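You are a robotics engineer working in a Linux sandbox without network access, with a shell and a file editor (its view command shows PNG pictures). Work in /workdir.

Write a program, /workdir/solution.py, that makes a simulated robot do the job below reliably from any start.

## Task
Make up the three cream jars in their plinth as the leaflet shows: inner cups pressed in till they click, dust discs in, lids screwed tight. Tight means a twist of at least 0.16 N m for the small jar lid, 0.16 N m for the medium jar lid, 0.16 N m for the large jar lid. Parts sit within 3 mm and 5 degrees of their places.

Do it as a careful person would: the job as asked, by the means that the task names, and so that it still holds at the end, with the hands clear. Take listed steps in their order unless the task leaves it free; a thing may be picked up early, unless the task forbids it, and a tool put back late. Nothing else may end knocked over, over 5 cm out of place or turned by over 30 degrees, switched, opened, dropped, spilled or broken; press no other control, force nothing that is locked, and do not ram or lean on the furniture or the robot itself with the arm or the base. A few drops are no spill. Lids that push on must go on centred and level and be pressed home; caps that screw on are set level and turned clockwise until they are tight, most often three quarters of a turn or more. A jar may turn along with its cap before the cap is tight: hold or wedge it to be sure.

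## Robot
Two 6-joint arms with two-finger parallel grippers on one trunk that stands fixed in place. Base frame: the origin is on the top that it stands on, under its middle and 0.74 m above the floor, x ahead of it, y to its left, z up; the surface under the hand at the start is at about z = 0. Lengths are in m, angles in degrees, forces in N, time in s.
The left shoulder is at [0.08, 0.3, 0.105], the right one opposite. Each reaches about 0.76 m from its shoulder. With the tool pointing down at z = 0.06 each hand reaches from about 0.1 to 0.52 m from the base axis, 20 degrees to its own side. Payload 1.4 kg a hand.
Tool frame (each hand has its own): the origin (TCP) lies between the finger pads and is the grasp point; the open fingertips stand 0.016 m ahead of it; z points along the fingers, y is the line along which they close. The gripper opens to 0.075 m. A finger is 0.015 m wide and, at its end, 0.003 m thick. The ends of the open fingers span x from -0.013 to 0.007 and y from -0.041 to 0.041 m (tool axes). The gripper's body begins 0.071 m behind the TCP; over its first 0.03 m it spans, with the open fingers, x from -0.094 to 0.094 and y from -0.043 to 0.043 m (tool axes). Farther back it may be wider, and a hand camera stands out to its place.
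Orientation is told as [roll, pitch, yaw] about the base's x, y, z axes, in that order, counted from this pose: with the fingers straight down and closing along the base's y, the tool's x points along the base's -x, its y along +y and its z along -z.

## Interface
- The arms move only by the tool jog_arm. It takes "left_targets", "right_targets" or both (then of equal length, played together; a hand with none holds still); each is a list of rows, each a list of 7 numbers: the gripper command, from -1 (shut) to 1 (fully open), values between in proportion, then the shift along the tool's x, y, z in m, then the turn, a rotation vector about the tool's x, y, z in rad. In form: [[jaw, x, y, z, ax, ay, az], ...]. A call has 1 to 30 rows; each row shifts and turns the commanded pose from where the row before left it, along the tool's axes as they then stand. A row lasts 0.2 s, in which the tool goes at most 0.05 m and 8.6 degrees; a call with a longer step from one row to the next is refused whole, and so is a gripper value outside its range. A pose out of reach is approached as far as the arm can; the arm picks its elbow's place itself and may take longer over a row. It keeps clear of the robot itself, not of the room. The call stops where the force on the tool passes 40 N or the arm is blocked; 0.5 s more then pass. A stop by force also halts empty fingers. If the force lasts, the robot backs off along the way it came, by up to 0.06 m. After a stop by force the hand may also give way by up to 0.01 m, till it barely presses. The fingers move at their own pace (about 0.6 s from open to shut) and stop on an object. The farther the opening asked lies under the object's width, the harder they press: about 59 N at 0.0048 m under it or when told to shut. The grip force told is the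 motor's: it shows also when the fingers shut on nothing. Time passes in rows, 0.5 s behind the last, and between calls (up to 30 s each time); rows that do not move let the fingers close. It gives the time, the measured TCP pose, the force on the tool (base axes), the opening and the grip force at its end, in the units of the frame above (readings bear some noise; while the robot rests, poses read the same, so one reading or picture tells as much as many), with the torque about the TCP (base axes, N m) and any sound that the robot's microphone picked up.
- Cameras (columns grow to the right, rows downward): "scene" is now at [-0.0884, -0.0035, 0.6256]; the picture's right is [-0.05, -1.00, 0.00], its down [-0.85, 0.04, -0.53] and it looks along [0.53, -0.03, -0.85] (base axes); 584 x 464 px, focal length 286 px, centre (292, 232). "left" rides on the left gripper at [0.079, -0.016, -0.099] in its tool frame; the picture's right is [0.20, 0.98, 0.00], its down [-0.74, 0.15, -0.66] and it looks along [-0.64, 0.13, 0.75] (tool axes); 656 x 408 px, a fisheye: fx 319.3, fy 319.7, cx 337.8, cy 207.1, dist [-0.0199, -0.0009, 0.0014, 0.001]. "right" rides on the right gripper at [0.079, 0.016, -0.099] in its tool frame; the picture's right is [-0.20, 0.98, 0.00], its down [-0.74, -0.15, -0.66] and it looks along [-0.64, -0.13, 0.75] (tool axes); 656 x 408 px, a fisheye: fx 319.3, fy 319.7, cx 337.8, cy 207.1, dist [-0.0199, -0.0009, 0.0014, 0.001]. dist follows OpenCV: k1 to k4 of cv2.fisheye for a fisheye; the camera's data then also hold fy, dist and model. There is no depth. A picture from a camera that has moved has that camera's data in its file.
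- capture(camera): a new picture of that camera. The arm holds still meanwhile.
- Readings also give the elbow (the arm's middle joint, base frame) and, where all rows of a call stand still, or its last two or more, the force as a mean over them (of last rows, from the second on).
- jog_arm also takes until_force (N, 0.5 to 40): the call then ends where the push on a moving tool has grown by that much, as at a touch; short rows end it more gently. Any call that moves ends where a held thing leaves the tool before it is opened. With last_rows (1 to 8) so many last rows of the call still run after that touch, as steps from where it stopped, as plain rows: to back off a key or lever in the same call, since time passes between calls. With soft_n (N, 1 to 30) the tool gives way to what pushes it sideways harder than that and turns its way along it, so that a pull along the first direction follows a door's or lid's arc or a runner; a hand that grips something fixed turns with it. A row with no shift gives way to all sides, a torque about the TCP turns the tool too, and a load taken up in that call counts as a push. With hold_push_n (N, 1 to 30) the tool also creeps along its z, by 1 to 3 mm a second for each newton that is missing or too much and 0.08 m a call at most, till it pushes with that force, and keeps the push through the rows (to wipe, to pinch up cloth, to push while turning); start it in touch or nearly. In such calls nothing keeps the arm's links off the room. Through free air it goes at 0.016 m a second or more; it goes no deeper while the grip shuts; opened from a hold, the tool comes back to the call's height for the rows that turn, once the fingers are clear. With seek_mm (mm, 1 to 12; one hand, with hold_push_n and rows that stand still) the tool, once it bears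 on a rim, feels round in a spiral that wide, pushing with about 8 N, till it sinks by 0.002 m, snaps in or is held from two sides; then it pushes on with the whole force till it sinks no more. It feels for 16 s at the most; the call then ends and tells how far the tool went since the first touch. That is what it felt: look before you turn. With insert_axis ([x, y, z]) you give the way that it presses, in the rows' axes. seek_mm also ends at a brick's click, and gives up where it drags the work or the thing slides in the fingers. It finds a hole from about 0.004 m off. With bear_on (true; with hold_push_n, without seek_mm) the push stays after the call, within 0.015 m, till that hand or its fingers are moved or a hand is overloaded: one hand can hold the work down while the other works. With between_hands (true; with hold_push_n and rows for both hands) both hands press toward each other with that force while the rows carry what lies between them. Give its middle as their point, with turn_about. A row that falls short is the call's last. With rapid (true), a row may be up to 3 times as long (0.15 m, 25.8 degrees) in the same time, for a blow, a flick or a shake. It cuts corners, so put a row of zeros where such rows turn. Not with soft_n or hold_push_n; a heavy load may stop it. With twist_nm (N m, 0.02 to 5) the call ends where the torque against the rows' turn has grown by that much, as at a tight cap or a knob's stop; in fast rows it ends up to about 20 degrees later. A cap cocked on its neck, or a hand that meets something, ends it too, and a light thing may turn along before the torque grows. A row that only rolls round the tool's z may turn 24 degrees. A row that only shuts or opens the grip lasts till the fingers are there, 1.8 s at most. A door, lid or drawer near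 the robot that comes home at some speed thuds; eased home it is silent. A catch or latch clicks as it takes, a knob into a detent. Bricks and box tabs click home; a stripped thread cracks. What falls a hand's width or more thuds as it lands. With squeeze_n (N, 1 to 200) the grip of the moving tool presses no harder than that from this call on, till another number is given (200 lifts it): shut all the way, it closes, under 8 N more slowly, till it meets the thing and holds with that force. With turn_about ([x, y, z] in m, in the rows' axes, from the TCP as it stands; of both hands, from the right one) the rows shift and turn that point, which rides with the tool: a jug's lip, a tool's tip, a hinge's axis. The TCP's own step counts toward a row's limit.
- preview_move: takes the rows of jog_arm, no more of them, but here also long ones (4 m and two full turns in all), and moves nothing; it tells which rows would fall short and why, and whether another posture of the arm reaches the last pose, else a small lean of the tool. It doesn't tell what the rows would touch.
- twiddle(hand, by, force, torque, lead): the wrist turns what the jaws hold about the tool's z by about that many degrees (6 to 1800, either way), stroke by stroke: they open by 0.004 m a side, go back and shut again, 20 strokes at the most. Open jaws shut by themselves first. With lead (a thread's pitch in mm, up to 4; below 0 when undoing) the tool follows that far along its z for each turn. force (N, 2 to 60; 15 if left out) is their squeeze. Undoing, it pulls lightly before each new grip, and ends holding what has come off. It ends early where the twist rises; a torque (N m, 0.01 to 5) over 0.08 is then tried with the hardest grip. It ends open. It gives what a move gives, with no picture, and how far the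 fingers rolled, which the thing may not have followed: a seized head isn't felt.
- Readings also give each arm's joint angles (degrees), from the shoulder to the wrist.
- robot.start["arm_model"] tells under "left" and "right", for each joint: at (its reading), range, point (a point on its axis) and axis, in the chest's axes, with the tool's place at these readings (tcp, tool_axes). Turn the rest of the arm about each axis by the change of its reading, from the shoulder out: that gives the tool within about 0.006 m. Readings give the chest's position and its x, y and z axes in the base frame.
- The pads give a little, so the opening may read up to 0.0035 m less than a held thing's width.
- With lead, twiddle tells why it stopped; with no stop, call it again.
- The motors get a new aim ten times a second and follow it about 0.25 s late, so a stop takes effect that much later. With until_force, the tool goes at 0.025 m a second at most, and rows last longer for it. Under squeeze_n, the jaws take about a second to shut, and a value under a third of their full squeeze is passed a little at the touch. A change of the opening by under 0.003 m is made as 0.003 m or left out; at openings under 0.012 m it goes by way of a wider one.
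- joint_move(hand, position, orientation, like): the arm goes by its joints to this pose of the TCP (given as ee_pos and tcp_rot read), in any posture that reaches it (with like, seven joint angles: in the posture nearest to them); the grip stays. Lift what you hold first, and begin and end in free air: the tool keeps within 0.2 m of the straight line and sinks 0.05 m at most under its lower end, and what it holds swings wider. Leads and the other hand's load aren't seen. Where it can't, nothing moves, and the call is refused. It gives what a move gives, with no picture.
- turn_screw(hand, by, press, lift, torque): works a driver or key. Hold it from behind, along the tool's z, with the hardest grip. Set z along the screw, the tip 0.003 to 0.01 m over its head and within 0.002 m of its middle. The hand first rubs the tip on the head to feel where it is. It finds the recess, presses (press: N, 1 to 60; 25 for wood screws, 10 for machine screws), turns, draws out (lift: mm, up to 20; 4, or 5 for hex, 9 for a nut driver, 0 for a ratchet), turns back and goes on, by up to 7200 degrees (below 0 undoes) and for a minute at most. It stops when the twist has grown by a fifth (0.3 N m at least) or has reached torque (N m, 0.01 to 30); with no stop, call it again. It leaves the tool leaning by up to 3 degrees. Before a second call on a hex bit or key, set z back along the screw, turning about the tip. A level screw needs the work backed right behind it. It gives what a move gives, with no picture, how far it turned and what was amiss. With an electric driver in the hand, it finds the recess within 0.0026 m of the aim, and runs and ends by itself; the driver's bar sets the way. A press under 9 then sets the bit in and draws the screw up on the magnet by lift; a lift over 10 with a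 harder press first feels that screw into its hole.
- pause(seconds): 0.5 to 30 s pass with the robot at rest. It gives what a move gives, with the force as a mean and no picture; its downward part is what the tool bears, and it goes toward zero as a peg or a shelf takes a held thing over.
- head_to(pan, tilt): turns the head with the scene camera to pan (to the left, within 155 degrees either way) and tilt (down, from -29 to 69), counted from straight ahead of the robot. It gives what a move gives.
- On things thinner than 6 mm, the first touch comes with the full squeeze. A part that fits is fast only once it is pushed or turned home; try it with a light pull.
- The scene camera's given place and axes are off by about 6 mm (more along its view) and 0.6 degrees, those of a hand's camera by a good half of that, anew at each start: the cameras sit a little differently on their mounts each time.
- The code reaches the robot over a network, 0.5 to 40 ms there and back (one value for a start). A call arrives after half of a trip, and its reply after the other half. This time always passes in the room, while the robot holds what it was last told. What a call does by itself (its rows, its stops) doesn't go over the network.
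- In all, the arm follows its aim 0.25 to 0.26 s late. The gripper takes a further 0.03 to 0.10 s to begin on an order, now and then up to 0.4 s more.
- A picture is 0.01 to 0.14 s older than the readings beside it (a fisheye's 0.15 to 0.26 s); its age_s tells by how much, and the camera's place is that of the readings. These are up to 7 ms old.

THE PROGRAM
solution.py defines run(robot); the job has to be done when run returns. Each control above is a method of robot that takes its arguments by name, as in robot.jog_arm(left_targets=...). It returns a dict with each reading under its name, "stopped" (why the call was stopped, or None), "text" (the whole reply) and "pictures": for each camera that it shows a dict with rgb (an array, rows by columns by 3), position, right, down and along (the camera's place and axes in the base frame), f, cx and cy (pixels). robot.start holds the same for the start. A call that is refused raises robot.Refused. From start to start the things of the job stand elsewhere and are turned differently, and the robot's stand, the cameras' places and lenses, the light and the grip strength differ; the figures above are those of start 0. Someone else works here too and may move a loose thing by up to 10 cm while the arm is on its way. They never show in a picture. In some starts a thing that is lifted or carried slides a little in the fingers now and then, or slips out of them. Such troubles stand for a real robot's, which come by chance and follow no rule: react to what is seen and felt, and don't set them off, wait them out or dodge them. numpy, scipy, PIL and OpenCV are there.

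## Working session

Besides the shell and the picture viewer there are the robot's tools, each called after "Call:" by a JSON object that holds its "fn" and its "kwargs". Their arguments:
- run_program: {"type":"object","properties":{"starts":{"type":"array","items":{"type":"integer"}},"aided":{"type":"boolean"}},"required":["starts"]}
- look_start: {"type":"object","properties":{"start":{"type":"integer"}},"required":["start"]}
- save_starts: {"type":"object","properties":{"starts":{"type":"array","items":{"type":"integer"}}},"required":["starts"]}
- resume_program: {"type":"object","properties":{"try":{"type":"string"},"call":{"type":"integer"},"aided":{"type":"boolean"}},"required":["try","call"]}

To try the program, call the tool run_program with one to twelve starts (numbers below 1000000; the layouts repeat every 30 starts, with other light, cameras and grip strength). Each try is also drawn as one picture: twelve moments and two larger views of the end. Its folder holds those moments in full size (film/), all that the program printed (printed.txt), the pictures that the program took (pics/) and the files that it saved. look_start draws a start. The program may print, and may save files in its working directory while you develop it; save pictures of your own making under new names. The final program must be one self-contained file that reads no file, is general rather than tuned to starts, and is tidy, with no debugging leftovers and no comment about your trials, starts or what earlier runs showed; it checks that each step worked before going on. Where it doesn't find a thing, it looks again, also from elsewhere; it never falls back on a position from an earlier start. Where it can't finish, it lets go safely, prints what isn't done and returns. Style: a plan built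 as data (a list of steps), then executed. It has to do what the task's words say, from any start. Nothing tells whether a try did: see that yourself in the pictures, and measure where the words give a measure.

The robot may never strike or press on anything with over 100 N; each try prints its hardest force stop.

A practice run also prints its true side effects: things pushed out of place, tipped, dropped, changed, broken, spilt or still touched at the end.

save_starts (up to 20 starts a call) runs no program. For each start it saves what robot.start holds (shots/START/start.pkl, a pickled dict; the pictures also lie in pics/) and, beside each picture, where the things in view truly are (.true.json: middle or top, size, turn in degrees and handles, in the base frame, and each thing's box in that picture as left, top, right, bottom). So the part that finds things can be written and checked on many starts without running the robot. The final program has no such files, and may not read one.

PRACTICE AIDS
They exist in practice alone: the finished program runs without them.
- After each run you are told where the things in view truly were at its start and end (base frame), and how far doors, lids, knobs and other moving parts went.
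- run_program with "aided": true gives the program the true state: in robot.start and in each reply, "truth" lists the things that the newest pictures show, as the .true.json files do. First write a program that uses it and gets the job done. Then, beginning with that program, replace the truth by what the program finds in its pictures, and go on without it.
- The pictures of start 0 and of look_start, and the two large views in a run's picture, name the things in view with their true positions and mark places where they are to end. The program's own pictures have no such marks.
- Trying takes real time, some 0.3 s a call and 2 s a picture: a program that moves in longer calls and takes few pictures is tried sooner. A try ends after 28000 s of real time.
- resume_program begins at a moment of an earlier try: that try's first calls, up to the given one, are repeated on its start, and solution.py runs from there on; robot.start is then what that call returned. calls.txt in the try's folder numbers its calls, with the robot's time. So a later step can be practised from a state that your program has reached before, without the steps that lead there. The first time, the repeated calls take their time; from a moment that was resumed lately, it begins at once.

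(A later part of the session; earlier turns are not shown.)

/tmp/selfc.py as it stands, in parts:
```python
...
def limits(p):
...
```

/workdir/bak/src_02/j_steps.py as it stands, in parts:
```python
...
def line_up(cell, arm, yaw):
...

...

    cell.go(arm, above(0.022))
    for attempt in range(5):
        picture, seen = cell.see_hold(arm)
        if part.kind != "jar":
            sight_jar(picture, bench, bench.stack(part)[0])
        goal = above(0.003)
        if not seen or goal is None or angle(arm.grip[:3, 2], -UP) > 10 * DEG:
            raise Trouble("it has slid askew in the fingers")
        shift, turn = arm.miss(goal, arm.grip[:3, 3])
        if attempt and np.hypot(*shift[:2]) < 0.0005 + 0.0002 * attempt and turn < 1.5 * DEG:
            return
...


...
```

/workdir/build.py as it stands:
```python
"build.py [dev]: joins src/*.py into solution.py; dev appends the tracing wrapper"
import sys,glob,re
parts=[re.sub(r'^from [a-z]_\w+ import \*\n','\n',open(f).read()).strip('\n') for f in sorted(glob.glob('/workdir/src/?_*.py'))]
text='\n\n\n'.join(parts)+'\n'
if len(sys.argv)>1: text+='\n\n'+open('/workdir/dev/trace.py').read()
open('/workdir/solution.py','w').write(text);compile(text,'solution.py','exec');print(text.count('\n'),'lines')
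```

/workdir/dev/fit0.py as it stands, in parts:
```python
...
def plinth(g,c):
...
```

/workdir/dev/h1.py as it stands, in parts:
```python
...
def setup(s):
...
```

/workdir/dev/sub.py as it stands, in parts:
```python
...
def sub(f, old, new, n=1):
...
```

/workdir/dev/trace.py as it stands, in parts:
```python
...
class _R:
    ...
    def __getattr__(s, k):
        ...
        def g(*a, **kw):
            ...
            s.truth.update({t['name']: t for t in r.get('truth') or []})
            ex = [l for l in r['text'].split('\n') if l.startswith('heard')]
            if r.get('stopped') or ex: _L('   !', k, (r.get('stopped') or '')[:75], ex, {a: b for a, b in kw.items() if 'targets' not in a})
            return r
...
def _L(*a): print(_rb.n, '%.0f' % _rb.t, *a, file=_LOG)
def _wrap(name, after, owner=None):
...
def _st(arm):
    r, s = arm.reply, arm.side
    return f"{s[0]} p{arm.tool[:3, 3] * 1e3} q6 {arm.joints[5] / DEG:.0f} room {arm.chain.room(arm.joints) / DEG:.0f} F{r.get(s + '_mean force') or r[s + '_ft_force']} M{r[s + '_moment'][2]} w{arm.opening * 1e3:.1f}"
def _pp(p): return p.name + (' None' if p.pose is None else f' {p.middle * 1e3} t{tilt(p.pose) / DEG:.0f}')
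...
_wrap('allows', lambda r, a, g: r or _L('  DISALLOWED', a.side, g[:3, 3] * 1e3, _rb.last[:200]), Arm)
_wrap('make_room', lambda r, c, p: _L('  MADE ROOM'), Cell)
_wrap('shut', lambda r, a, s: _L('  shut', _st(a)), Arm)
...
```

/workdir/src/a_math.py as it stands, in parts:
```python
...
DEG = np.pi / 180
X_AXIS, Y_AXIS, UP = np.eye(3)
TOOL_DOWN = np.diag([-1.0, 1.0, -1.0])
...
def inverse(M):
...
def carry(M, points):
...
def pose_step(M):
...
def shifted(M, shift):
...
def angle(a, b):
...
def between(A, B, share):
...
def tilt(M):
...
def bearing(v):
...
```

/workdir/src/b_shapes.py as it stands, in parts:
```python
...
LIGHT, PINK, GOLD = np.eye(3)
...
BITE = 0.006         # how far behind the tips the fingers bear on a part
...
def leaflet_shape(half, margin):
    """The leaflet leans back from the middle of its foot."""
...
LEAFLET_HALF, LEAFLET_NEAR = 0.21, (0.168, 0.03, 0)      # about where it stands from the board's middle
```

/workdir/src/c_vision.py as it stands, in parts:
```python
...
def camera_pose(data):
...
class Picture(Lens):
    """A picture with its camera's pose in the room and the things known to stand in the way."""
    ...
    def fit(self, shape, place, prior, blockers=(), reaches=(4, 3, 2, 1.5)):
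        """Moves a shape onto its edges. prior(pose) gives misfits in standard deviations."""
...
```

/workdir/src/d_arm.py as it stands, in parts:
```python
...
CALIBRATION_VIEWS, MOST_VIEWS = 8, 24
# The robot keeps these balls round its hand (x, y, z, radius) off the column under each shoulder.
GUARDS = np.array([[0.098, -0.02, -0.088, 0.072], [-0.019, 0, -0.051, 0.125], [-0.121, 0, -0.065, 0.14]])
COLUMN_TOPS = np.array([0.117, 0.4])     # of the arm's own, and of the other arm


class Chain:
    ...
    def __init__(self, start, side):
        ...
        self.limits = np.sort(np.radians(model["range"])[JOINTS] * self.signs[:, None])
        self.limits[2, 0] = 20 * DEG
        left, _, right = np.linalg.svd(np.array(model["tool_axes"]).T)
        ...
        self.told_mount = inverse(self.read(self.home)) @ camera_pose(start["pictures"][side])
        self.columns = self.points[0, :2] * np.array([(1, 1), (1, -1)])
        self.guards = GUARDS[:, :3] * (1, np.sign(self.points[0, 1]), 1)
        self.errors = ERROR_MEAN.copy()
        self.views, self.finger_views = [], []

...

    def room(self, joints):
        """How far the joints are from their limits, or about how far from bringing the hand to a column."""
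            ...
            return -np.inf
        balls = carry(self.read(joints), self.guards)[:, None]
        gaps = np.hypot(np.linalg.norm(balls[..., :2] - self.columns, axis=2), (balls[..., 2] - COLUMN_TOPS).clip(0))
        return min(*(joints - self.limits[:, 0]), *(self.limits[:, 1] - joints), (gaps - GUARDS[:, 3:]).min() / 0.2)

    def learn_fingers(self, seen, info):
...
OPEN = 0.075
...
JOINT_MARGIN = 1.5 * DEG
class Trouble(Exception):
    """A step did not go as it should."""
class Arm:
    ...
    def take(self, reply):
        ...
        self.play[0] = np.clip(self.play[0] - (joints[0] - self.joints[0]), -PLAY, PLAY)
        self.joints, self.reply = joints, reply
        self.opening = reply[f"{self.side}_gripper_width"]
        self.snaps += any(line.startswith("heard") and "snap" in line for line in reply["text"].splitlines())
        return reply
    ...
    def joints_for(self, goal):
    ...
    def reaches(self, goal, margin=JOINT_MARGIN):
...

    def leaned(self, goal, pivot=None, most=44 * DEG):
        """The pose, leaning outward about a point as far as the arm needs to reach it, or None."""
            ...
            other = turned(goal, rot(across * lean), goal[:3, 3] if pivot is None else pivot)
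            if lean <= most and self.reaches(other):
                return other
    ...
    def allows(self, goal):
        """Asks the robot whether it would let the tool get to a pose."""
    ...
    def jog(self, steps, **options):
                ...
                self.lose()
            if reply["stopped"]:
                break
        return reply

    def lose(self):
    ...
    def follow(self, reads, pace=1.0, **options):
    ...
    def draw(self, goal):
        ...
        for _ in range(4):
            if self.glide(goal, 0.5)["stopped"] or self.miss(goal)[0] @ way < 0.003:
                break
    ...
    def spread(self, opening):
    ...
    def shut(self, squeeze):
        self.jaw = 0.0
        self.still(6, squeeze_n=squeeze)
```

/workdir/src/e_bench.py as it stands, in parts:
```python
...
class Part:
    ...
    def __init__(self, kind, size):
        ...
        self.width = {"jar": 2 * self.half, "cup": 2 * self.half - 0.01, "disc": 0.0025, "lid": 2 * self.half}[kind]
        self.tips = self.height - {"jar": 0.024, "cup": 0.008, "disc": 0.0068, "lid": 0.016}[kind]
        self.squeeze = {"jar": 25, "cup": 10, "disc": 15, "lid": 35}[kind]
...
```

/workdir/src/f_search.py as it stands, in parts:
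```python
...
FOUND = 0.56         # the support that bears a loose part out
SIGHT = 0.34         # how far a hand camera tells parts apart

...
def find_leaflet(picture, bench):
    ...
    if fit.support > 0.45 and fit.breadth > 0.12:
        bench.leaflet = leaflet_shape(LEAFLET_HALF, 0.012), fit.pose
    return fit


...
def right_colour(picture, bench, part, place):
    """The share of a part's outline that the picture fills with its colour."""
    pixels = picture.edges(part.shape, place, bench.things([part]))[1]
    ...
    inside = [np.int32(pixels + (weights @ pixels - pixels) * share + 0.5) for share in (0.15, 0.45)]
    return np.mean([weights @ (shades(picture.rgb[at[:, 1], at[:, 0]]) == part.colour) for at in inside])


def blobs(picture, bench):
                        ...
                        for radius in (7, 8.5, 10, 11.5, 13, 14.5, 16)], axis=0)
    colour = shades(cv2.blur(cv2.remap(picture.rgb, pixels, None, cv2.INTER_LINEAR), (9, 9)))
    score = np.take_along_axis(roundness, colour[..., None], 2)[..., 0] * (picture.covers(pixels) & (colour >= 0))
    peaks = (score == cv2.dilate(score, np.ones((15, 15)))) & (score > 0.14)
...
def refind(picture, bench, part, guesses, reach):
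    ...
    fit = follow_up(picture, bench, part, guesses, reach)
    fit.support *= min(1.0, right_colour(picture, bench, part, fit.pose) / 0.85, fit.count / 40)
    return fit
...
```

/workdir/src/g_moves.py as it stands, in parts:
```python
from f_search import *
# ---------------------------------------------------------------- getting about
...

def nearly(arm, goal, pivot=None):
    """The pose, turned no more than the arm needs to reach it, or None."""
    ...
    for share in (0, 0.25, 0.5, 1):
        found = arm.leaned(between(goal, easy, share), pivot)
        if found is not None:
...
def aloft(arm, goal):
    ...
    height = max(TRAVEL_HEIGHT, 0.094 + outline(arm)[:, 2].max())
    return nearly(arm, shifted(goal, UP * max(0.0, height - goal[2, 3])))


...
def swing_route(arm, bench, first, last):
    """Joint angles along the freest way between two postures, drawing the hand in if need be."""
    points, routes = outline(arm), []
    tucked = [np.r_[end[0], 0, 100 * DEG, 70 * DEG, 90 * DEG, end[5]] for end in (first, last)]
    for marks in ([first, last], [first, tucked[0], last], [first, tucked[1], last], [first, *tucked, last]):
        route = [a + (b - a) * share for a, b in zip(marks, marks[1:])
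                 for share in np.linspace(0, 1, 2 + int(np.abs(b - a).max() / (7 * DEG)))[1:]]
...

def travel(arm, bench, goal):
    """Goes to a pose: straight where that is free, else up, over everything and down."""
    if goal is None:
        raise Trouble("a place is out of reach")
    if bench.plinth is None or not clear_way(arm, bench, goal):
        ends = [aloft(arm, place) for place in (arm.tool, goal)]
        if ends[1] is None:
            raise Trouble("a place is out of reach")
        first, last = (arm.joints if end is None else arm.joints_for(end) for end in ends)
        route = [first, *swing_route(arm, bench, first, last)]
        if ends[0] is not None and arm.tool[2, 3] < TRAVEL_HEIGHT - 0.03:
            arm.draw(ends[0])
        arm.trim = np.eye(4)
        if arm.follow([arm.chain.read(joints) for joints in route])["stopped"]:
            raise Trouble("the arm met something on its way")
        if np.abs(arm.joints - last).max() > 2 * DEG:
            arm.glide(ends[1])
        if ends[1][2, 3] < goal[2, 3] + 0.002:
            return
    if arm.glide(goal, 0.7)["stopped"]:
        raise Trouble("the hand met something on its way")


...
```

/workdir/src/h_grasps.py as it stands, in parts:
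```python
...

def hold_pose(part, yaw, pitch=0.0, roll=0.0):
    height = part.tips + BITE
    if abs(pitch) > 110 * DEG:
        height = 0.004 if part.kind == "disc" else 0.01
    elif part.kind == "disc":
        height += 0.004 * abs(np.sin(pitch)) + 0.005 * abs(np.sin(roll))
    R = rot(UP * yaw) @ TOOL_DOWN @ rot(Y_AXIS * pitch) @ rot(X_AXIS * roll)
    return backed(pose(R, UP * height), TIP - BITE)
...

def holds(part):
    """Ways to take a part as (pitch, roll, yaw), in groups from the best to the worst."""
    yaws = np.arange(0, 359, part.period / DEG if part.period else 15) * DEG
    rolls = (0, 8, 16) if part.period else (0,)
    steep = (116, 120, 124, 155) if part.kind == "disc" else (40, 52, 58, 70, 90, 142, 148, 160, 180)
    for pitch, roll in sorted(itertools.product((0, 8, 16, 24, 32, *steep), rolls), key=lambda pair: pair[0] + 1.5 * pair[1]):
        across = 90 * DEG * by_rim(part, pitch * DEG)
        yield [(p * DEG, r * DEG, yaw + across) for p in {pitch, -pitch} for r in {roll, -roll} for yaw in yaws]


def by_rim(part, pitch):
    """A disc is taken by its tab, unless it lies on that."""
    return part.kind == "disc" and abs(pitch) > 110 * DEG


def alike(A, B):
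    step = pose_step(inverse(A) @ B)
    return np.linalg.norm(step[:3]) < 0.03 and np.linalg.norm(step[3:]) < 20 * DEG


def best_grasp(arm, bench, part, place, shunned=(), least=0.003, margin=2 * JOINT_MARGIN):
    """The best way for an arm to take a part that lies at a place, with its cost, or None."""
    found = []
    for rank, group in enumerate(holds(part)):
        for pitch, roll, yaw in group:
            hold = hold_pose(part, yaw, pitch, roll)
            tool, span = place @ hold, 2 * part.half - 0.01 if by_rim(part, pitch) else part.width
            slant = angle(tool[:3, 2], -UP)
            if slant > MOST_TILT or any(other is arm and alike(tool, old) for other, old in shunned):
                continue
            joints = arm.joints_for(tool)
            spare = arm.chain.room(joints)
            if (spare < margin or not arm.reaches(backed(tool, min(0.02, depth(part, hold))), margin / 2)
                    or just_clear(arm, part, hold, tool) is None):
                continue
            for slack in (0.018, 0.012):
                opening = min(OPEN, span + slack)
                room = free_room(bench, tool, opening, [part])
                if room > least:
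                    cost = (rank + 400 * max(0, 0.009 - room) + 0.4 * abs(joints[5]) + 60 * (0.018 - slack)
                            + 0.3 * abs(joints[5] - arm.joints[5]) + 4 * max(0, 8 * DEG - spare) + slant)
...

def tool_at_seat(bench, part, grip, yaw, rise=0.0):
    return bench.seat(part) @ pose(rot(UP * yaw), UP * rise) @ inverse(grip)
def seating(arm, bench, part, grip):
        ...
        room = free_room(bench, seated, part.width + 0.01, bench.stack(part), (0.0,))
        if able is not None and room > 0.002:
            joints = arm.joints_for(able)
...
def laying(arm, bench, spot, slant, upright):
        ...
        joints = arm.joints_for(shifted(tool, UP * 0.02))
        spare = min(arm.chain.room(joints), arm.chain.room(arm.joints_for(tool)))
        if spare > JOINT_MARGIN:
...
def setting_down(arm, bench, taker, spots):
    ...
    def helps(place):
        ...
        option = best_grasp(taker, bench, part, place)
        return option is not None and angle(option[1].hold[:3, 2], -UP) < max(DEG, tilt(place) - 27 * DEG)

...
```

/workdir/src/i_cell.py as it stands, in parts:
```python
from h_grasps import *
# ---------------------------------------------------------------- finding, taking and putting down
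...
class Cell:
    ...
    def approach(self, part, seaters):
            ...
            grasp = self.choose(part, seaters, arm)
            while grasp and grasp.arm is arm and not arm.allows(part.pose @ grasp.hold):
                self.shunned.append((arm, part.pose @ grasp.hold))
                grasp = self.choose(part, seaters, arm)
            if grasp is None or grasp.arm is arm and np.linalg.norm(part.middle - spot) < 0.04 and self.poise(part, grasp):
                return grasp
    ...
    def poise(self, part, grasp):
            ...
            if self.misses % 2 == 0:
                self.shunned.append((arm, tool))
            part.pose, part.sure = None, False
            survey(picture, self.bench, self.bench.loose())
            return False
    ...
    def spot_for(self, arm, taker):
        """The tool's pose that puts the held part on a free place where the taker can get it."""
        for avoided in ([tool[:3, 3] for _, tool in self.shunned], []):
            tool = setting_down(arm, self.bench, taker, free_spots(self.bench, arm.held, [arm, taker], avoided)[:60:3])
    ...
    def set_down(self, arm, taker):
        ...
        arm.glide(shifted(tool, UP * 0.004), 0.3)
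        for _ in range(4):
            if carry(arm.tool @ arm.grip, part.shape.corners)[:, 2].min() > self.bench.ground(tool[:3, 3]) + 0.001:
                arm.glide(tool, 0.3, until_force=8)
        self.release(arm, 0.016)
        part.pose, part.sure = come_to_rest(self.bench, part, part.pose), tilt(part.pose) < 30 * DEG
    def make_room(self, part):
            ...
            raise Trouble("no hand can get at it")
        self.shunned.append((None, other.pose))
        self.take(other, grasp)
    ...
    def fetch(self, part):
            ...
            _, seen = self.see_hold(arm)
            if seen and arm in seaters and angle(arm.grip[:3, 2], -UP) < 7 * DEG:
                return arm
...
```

```bash
cd /workdir && cat dev/sub.py && cat > /tmp/e.py <<'E'
exec(open('/workdir/dev/sub.py').read())
# ---- arm
sub('d_arm', '''# The robot keeps these balls round its hand (x, y, z, radius) off the column under each shoulder.
GUARDS = np.array([[0.098, -0.02, -0.088, 0.072], [-0.019, 0, -0.051, 0.125], [-0.121, 0, -0.065, 0.14]])
COLUMN_TOPS = np.array([0.117, 0.4])     # of the arm's own, and of the other arm
''', '''# The robot keeps balls round its hand (x, y, z, radius, and how they follow the fingers) off columns
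# on its stand (x, y, top, radius). Both are given for the left arm.
NARROW = 0.02
GUARDS = np.array([[95, -19, -90, 19, 0], [-19, 0, -80, 58, 0], [-13, 0, -26, 45, 500], [-13, 0, -26, 45, -500],
                   [-57, 0, -83, 57, 400], [-57, 0, -83, 57, -400]]) / 1000
COLUMNS = np.array([[60, 300, 113, 50], [68, 225, 48, 20], [-3, 0, 54, 36], [-45, 0, 600, 12],
                    [68, -225, 48, 20], [60, -300, 400, 55]]) / 1000
''')
sub('d_arm', 'self.limits[2, 0] = 20 * DEG', 'self.limits[2, 0] = 30 * DEG       # a straighter elbow is hard to steer')
sub('d_arm', '''        self.columns = self.points[0, :2] * np.array([(1, 1), (1, -1)])
        self.guards = GUARDS[:, :3] * (1, np.sign(self.points[0, 1]), 1)
''', '''        self.mirror = np.array([1, np.sign(self.points[0, 1]), 1])
''')
sub('d_arm', '''    def room(self, joints):''', '''    def room(self, joints, opening=NARROW):''')
sub('d_arm', '''        balls = carry(self.read(joints), self.guards)[:, None]
        gaps = np.hypot(np.linalg.norm(balls[..., :2] - self.columns, axis=2), (balls[..., 2] - COLUMN_TOPS).clip(0))
        return min(*(joints - self.limits[:, 0]), *(self.limits[:, 1] - joints), (gaps - GUARDS[:, 3:]).min() / 0.2)
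''', '''        balls = GUARDS[:, :3] + np.outer(GUARDS[:, 4], Y_AXIS) * max(0, opening - NARROW)
        apart = carry(self.read(joints), balls * self.mirror)[:, None] * self.mirror - COLUMNS[:, :3]
        gaps = np.linalg.norm(apart.clip((-1, -1, 0), None), axis=2) - GUARDS[:, 3:4] - COLUMNS[:, 3]
        return min(*(joints - self.limits[:, 0]), *(self.limits[:, 1] - joints), gaps.min() / 0.2)
''')
sub('d_arm', '''        self.joints, self.reply = joints, reply
''', '''        self.joints, self.reply = joints, reply
        self.short = f"{self.side} hand out of reach" in reply["text"]
''')
sub('d_arm', '''    def leaned(self, goal, pivot=None, most=44 * DEG):''', '''    def leaned(self, goal, pivot=None, most=44 * DEG, margin=JOINT_MARGIN):''')
sub('d_arm', '''if lean <= most and self.reaches(other):''', '''if lean <= most and self.reaches(other, margin):''')
sub('d_arm', '''            if reply["stopped"]:
                break
        return reply
''', '''            if reply["stopped"] or self.short:
                break
        return reply

    def take_posture(self, joints):
        """Goes to a posture joint by joint, which frees an arm that is stuck at its joints' ends."""
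        read = self.chain.read(joints)
        R = read[:3, :3] @ TOOL_DOWN
        angles = np.degrees([np.arctan2(R[2, 1], R[2, 2]), -np.arcsin(R[2, 0]), bearing(R[:, 0])])
        like = np.insert(np.degrees(joints * self.chain.signs), 2, 0)
        self.take(self.robot.joint_move(hand=self.side, position=read[:3, 3].tolist(), orientation=angles.tolist(),
                                        like=like.tolist()))
''')
sub('d_arm', '''if self.glide(goal, 0.5)["stopped"] or self.miss(goal)[0] @ way < 0.003:''',
 '''if self.glide(goal, 0.5)["stopped"] or self.short or self.miss(goal)[0] @ way < 0.003:''')
sub('d_arm', '''        self.still(6, squeeze_n=squeeze)
''', '''        if self.still(6, squeeze_n=squeeze)[f"{self.side}_finger_force"] < 0.6 * squeeze:
            self.still(4)
''')
# ---- bench
sub('e_bench', '''        self.tips = self.height - {"jar": 0.024, "cup": 0.008, "disc": 0.0068, "lid": 0.016}[kind]''',
 '''        self.tips = self.height - {"jar": 0.022 + size / 1000, "cup": 0.008, "disc": 0.0068, "lid": 0.016}[kind]''')
# ---- search
sub('f_search', '''leaflet_shape(LEAFLET_HALF, 0.012), fit.pose
    return fit
''', '''leaflet_shape(LEAFLET_HALF, 0.016), fit.pose
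''')
sub('f_search', '''    """The share of a part's outline that the picture fills with its colour."""''',
 '''    """How fully (0 to 1) the picture fills a part's outline with its colour."""''')
sub('f_search', '''    return np.mean([weights @ (shades(picture.rgb[at[:, 1], at[:, 0]]) == part.colour) for at in inside])
''', '''    filled = np.mean([weights @ (shades(picture.rgb[at[:, 1], at[:, 0]]) == part.colour) for at in inside])
    return min(1.0, filled / (UNBLEACHED if part.kind == "lid" else 0.85))
''')
sub('f_search', '''min(1.0, right_colour(picture, bench, part, fit.pose) / 0.85, fit.count / 40)''', '''min(right_colour(picture, bench, part, fit.pose), fit.count / 40)''')
sub('f_search', '''SIGHT = 0.34 ''', '''UNBLEACHED = 0.35    # the share of a lid that stays gold in a glare
SIGHT = 0.34 ''')
sub('f_search', '''    colour = shades(cv2.blur(cv2.remap(picture.rgb, pixels, None, cv2.INTER_LINEAR), (9, 9)))
''', '''    rgb = cv2.remap(picture.rgb, pixels, None, cv2.INTER_LINEAR)
    colour = shades(cv2.blur(rgb, (9, 9)))
    colour[cv2.blur(np.float32(shades(rgb) == GOLD.argmax()), (17, 17)) > UNBLEACHED] = GOLD.argmax()
''')
# ---- moves
sub('g_moves', '''def nearly(arm, goal, pivot=None):''', '''def nearly(arm, goal, pivot=None, margin=JOINT_MARGIN):''')
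sub('g_moves', '''arm.leaned(between(goal, easy, share), pivot)''', '''arm.leaned(between(goal, easy, share), pivot, margin=margin)''')
sub('g_moves', '''    return nearly(arm, shifted(goal, UP * max(0.0, height - goal[2, 3])))
''', '''    if goal[2, 3] > height - 0.002:
        return nearly(arm, goal)
    return nearly(arm, shifted(goal, UP * (height - goal[2, 3])), margin=2.5 * DEG)


def tucked(joints):
    """The posture with the hand drawn in and up."""
    return np.r_[joints[0], 0, 100 * DEG, 70 * DEG, 90 * DEG, joints[5]]
''')
sub('g_moves', '''    points, routes = outline(arm), []
    tucked = [np.r_[end[0], 0, 100 * DEG, 70 * DEG, 90 * DEG, end[5]] for end in (first, last)]
    for marks in ([first, last], [first, tucked[0], last], [first, tucked[1], last], [first, *tucked, last]):
''', '''    points, routes = outline(arm), []
    for by_way_of in ([], [first], [last], [first, last]):
        marks = [first, *map(tucked, by_way_of), last]
''')
sub('g_moves', '''def travel(arm, bench, goal):
    """Goes to a pose: straight where that is free, else up, over everything and down."""
    if goal is None:
        raise Trouble("a place is out of reach")
    if bench.plinth is None or not clear_way(arm, bench, goal):
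        ends = [aloft(arm, place) for place in (arm.tool, goal)]
        if ends[1] is None:
            raise Trouble("a place is out of reach")
        first, last = (arm.joints if end is None else arm.joints_for(end) for end in ends)
        route = [first, *swing_route(arm, bench, first, last)]
        if ends[0] is not None and arm.tool[2, 3] < TRAVEL_HEIGHT - 0.03:
            arm.draw(ends[0])
        arm.trim = np.eye(4)
        if arm.follow([arm.chain.read(joints) for joints in route])["stopped"]:
            raise Trouble("the arm met something on its way")
        if np.abs(arm.joints - last).max() > 2 * DEG:
            arm.glide(ends[1])
        if ends[1][2, 3] < goal[2, 3] + 0.002:
            return
    if arm.glide(goal, 0.7)["stopped"]:
        raise Trouble("the hand met something on its way")
''', '''def swing_over(arm, bench, goal):
    """Goes up, and over everything to a pose at travelling height."""
    last = arm.joints_for(goal)
    for _ in range(3):
        above = aloft(arm, arm.tool)
        first = arm.joints if above is None else arm.joints_for(above)
        route = [first, *swing_route(arm, bench, first, last)]
        if above is not None and arm.tool[2, 3] < TRAVEL_HEIGHT - 0.03:
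            arm.draw(above)
        arm.trim = np.eye(4)
        if arm.follow([arm.chain.read(joints) for joints in route])["stopped"]:
            raise Trouble("the arm met something on its way")
        if np.abs(arm.joints - last).max() < 14 * DEG:
            if np.abs(arm.joints - last).max() > 2 * DEG:
                arm.glide(goal)
            return
        arm.take_posture(tucked(arm.joints))
    raise Trouble("the arm does not get there")


def travel(arm, bench, goal):
    """Goes to a pose: straight where that is free, else over everything and down."""
    above = None if goal is None else aloft(arm, goal)
    if goal is not None and bench.plinth is not None and clear_way(arm, bench, goal):
        above = arm.tool
    elif above is None:
        raise Trouble("a place is out of reach")
    else:
        swing_over(arm, bench, above)
        if above[2, 3] < goal[2, 3] + 0.002:
            return
    if arm.glide(goal, 0.7)["stopped"]:
        raise Trouble("the hand met something on its way")
    if np.linalg.norm(arm.miss(goal)[0]) > 0.03:
        raise Trouble("the hand does not get there")
''')
sub('g_moves', '''    above = None if goal is None else aloft(arm, goal)
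    if goal is not None and bench.plinth is not None and clear_way(arm, bench, goal):
        above = arm.tool
    elif above is None:
        raise Trouble("a place is out of reach")
    else:
        swing_over(arm, bench, above)
''', '''    if goal is None or bench.plinth is None or not clear_way(arm, bench, goal):
        above = None if goal is None else aloft(arm, goal)
        if above is None:
            raise Trouble("a place is out of reach")
        swing_over(arm, bench, above)
''')
# ---- grasps
sub('h_grasps', '''def hold_pose(part, yaw, pitch=0.0, roll=0.0):
    height = part.tips + BITE
    if abs(pitch) > 110 * DEG:
        height = 0.004 if part.kind == "disc" else 0.01
    elif part.kind == "disc":
        height += 0.004 * abs(np.sin(pitch)) + 0.005 * abs(np.sin(roll))
''', '''def hold_pose(part, yaw, pitch=0.0, roll=0.0, by_rim=False):
    height = (0.0025 if by_rim else part.tips) + BITE
    if abs(pitch) > 110 * DEG:
        height = 0.004 if by_rim else 0.01
    elif part.kind == "disc":
        height += 0.004 * abs(np.sin(pitch)) + 0.005 * abs(np.sin(roll))
''')
s=open('/workdir/src/h_grasps.py').read()
a,b=s.index('def holds(part):'),s.index('def tool_at_seat')
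s=s[:a]+'''def holds(part):
    """Ways to take a part as (yaw, pitch, roll, by its rim), in groups from the best to the worst.

    A disc is taken by its tab, unless that is out of reach or the disc lies on it."""
    round_yaws, pitches = np.arange(0, 359, 15), (0, 8, 16, 24, 32)
    if part.kind == "disc":
        styles = [((0, 180), pitch, roll, False) for pitch in pitches for roll in (0, 8, 16)]
        styles += [(round_yaws, pitch, 0, True) for pitch in (0, 12, 24)]
        styles += [((90, 270), pitch, roll, True) for pitch in (116, 120, 124, 155) for roll in (0, 8, 16)]
    else:
        yaws, rolls = ((0, 90, 180, 270), (0, 8, 16)) if part.kind == "jar" else (round_yaws, (0,))
        styles = [(yaws, pitch, roll, False)
                  for pitch in (*pitches, 40, 52, 58, 70, 90, 142, 148, 160, 180) for roll in rolls]
    for yaws, pitch, roll, by_rim in sorted(styles, key=lambda style: style[1] + 1.5 * style[2] + 26 * style[3]):
        yield [(yaw * DEG, p * DEG, r * DEG, by_rim) for yaw in yaws for p in {pitch, -pitch} for r in {roll, -roll}]


@dataclass
class Shun:
    """A grasp not to try again, nor those within some turn of it. With no arm, just a place to avoid."""
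    arm: Arm
    tool: np.ndarray
    turn: float = 20 * DEG

    def covers(self, arm, tool):
        step = pose_step(inverse(self.tool) @ tool)
        return arm is self.arm and np.linalg.norm(step[:3]) < 0.03 and np.linalg.norm(step[3:]) < self.turn


def best_grasp(arm, bench, part, place, shunned=(), least=0.003, margin=2 * JOINT_MARGIN):
    """The best way for an arm to take a part that lies at a place, with its cost, or None."""
    found = []
    for rank, group in enumerate(holds(part)):
        for yaw, pitch, roll, by_rim in group:
            hold = hold_pose(part, yaw, pitch, roll, by_rim)
            tool, span = place @ hold, 2 * part.half - 0.01 if by_rim else part.width
            slant = angle(tool[:3, 2], -UP)
            if slant > MOST_TILT or any(shun.covers(arm, tool) for shun in shunned):
                continue
            joints = arm.joints_for(tool)
            if (arm.chain.room(joints, span + 0.012) < margin
                    or not arm.reaches(backed(tool, min(0.02, depth(part, hold))), margin / 2)
                    or just_clear(arm, part, hold, tool) is None):
                continue
            for slack in (0.018, 0.012):
                opening = min(OPEN, span + slack)
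                room, spare = free_room(bench, tool, opening, [part]), arm.chain.room(joints, opening)
                if room > least:
                    cost = (rank + 400 * max(0, 0.009 - room) + 0.4 * abs(joints[5]) + 60 * (0.018 - slack)
                            + 0.3 * abs(joints[5] - arm.joints[5]) + 12 * max(0, 7 * DEG - spare) + slant)
                    settled = hold_pose(part, yaw, pitch, 0.0, by_rim)
                    found.append((cost, Grasp(arm, hold, settled, span, opening, pitch == 0 and not by_rim)))
                if room > 0.009:
                    break
        if found and min(cost for cost, _ in found) < rank + 2:
            break
    return min(found, key=lambda entry: entry[0], default=None)


'''+s[b:]
open('/workdir/src/h_grasps.py','w').write(s)
sub('h_grasps', 'if able is not None and room > 0.002:', 'if able is not None and room > 0.001:')
sub('h_grasps', '''        return option is not None and angle(option[1].hold[:3, 2], -UP) < max(DEG, tilt(place) - 27 * DEG)''',
 '''        return option is not None and (option[1].direct or angle(option[1].hold[:3, 2], -UP) < tilt(place) - 27 * DEG)''')
sub('h_grasps', '''        spare = min(arm.chain.room(joints), arm.chain.room(arm.joints_for(tool)))''',
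 '''        spare = min(arm.chain.room(there, arm.span + 0.016) for there in (joints, arm.joints_for(tool)))''')
# ---- cell
sub('i_cell', '''            while grasp and grasp.arm is arm and not arm.allows(part.pose @ grasp.hold):
                self.shunned.append((arm, part.pose @ grasp.hold))
                grasp = self.choose(part, seaters, arm)
''', '''            while grasp and grasp.arm is arm:
                if abs(arm.jaw - grasp.opening) > 0.001:
                    arm.spread(grasp.opening)
                if arm.allows(part.pose @ grasp.hold):
                    break
                self.shunned.append(Shun(arm, part.pose @ grasp.hold, 10 * DEG))
                grasp = self.choose(part, seaters, arm)
''')
sub('i_cell', '''                self.shunned.append((arm, tool))
            part.pose''', '''                self.shunned.append(Shun(arm, tool))
            part.pose''')
sub('i_cell', '''        self.shunned.append((arm, tool))
        arm.spread(grasp.opening)
''', '''        self.shunned.append(Shun(arm, tool))
''')
sub('i_cell', '[tool[:3, 3] for _, tool in self.shunned]', '[shun.tool[:3, 3] for shun in self.shunned]')
sub('i_cell', 'self.shunned.append((None, other.pose))', 'self.shunned.append(Shun(None, other.pose))')
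sub('i_cell', '''        for _ in range(4):
            if carry(arm.tool @ arm.grip, part.shape.corners)[:, 2].min() > self.bench.ground(tool[:3, 3]) + 0.001:
                arm.glide(tool, 0.3, until_force=8)
''', '''        for attempt in range(5):
            corners = carry(arm.tool @ arm.grip, part.shape.corners)
            if self.bench.headroom(corners) < (0.001 if attempt < 4 else 0.008):
                break
            arm.glide(tool, 0.3, until_force=8)
        else:
            self.shunned.append(Shun(None, tool))
            raise Trouble("it does not come down on the bench")
''')
sub('i_cell', '''if seen and arm in seaters and angle(''', '''if seen and arm in seaters and grasp.span == part.width and angle(''')
E
python3 /tmp/e.py && python3 build.py dev && sed -i 's/; f=find_leaflet(Picture(d,camera_pose(d)),b); t=th\[.cream jar leaflet.\]/; find_leaflet(Picture(d,camera_pose(d)),b)/; s/^    cell.note=.*/    cell.note=""/' dev/h1.py && (OMP_NUM_THREADS=1 python3 dev/h1.py 0 0 > /tmp/h0.txt & OMP_NUM_THREADS=1 python3 dev/h1.py 1 0 > /tmp/h1.txt; wait; cat /tmp/h0.txt /tmp/h1.txt)
```

```text
import re
def sub(f, old, new, n=1):
    p='/workdir/src/'+f; s=open(p).read()
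    assert s.count(old)>=1, (f, old)
    assert n!=1 or s.count(old)==1, (f, old, s.count(old))
    open(p,'w').write(s.replace(old,new))Traceback (most recent call last):
  File "/tmp/e.py", line 3, in <module>
    sub('d_arm', '''# The robot keeps these balls round its hand (x, y, z, radius) off the column under each shoulder.
    ~~~^^^^^^^^^^^^^^^^^^^^^^^^^^^^^^^^^^^^^^^^^^^^^^^^^^^^^^^^^^^^^^^^^^^^^^^^^^^^^^^^^^^^^^^^^^^^^^^^^^^^^^^^^^^^^^^
    GUARDS = np.array([[0.098, -0.02, -0.088, 0.072], [-0.019, 0, -0.051, 0.125], [-0.121, 0, -0.065, 0.14]])
    ^^^^^^^^^^^^^^^^^^^^^^^^^^^^^^^^^^^^^^^^^^^^^^^^^^^^^^^^^^^^^^^^^^^^^^^^^^^^^^^^^^^^^^^^^^^^^^^^^^^^^^^^^
    ...<7 lines>...
                        [68, -225, 48, 20], [60, -300, 400, 55]]) / 1000
                        ^^^^^^^^^^^^^^^^^^^^^^^^^^^^^^^^^^^^^^^^^^^^^^^^
    ''')
    ^^^^
  File "<string>", line 3, in sub
FileNotFoundError: [Errno 2] No such file or directory: '/workdir/src/d_arm'
```

```bash
cd /workdir && sed -i "s|p='/workdir/src/'+f;|p='/workdir/src/'+f.removesuffix('.py')+'.py';|" dev/sub.py && python3 /tmp/e.py && python3 build.py dev && sed -i 's/; f=find_leaflet(Picture(d,camera_pose(d)),b); t=th\[.cream jar leaflet.\]/; find_leaflet(Picture(d,camera_pose(d)),b)/; s/^    cell.note=.*/    cell.note=""/' dev/h1.py && (OMP_NUM_THREADS=1 python3 dev/h1.py 0 0 > /tmp/h0.txt & OMP_NUM_THREADS=1 python3 dev/h1.py 1 0 > /tmp/h1.txt; wait; cat /tmp/h0.txt /tmp/h1.txt)
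```

```text
2277 lines
0 5s  
2 4s  
4 4s  
6 4s  
8 4s  
10 5s  
12 5s  
14 5s  
16 5s  
18 5s  
20 5s  
22 6s  mcup r90 >90 r52 >20 r0
24 6s  
26 5s  
28 6s  
1 6s  
3 5s  
5 5s  
7 5s  
9 5s  
11 5s  
13 4s  
15 5s  
17 5s  
19 5s  scup l70 >90 l52 >20 l0
21 5s  
23 4s  
25 5s  
27 6s  
29 6s  
```

```bash
cd /workdir && cat > dev/q1.py <<'E'
import sys;A=sys.argv;sys.argv=['x','99','0']
exec(open('/workdir/dev/h1.py').read())
from PIL import Image
np.set_printoptions(precision=1)
def load(f):
    d=json.load(open(f[:-4]+'.json')); d['rgb']=np.array(Image.open(f).convert('RGB')); return d
cell=setup(2); b=cell.bench
for p in b.parts.values():
    if p.kind!='lid': p.pose=b.seat(p); p.home=True
lid=b.parts['lid',0]; true=lid.middle
for f in ('647_right','481_right','649_scene'):
    d=load(f'runs/021_start2/pics/{f}.png'); pic=Picture(d,camera_pose(d))
    if 'scene' not in f:
        fit=sight_plinth(pic,b,True)
        if fit: pic.camera=b.plinth@inverse(fit.pose)@pic.camera
        lid.pose,lid.sure=None,False
        print(f,bool(fit),[p.name for p in survey(pic,b,b.loose())],lid.pose is not None and (lid.middle-true)*1e3)
    else:
        pic.camera=b.plinth@inverse(find_plinth(pic))@pic.camera
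        lid.pose=None; print([ (c,p*1e3) for c,p in blobs(pic,b) if c==2])
        print(seek(pic,b,[lid],blobs(pic,b),.35,8),lid.pose is not None and (lid.middle-true)*1e3)
    r=recognise(pic,b,lid,true); print('  ',r.support,r.count,r.breadth,tilt(r.pose)/DEG,right_colour(pic,b,lid,r.pose))
E
python3 dev/q1.py; head -20 dev/s4.py
```

```text
647_right False ['small jar lid'] [-0.   2.2 -2.1]
   0.8498793526951657 71 0.39753062019998353 25.637244267204437 1.0
481_right True ['small jar lid'] [-4.7  0.2  2.6]
   0.9061013403913557 87 0.3614809418488686 13.736936769749995 1.0
[(np.int64(2), array([ 192., -236.,   25.])), (np.int64(2), array([ 380., -416.,   25.])), (np.int64(2), array([ 512., -364.,   25.]))]
[<e_bench.Part object at 0x7f5b52562650>] [-2.1 -0.2  1.2]
   0.8493911769076142 76 0.361264913569718 19.627894718698975 1.0
import sys,json,pickle,time;sys.path.insert(0,'/workdir/src')
from f_search import *
import f_search
from multiprocessing import Pool
np.set_printoptions(precision=2,suppress=True,linewidth=200)
def one(s):
    lg=pickle.load(open(f'runs/{s}/log.pkl','rb'));tr=json.load(open(f'shots/{s.split("start")[1]}/pics/000_scene.true.json'))['things']
    th={t['name']:t for t in tr+lg['scene']['truth']};c=th['jar plinth']['centre'];IM=[];out=[];bad=[];ps=[];tt=[]
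    for k,e in list(enumerate(lg['log']))[::int(sys.argv[1])]:
        th.update({t['name']:t for t in e['truth']})
        b=Bench();b.plinth=pose(p=[c[0],c[1],PLINTH_TOP]);b.board=pose(p=[c[0]+.002,c[1],0]);cam=camera_pose(e['pic'])
        pic=Picture(e['pic'],cam,[(hand_shape(.075),e['pose'])])
        f=pic.find(PLINTH,[b.plinth@pose(rot(UP*t*DEG)) for t in(-7,-3.5,0,3.5,7)],.04,lambda g:near(g,.02,.1));f=pic.fit(PLINTH,f.pose,near(f.pose,.02,.1),(),(2,1.5));ps.append(f.support)
        if f.support<.45: continue
        C=b.plinth@inverse(f.pose);pic.camera=C@cam;pic.blockers=[(hand_shape(.075),C@e['pose'])]
        sup={};old=f_search.assign
        def spy(parts,fits,least):
            r=old(parts,fits,least);sup.update({p:f for p,f in r});return r
        f_search.assign=spy;t0=time.time();survey(pic,b,list(b.parts.values()),True);tt.append(time.time()-t0);f_search.assign=old
        for p in b.parts.values():
```

```bash
cd /workdir && python3 - <<'E'
s=open('dev/trace.py').read()
s=s.replace("ex = [l for l in r['text'].split('\\n') if l.startswith('heard')]","ex = [l[:5] + l[-85:] if 'reach' in l else l for l in r['text'].split('\\n') if l.startswith('heard') or 'out of reach' in l]")
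s=s.replace("_wrap('make_room'","_wrap('take_posture', lambda r, a, j: _L('  POSTURE', _st(a), (a.joints - j) / DEG), Arm)\n_wrap('travel', lambda r, *a: None)\n_wrap('make_room'")
s=s.replace("f\"{s[0]} p{arm.tool[:3, 3] * 1e3} q6","f\"{s[0]} p{arm.tool[:3, 3] * 1e3} ff{r[s + '_finger_force']} q6")
open('dev/trace.py','w').write(s)
E
python3 build.py dev && cp -r src bak/src_04
```

```text
2279 lines
```

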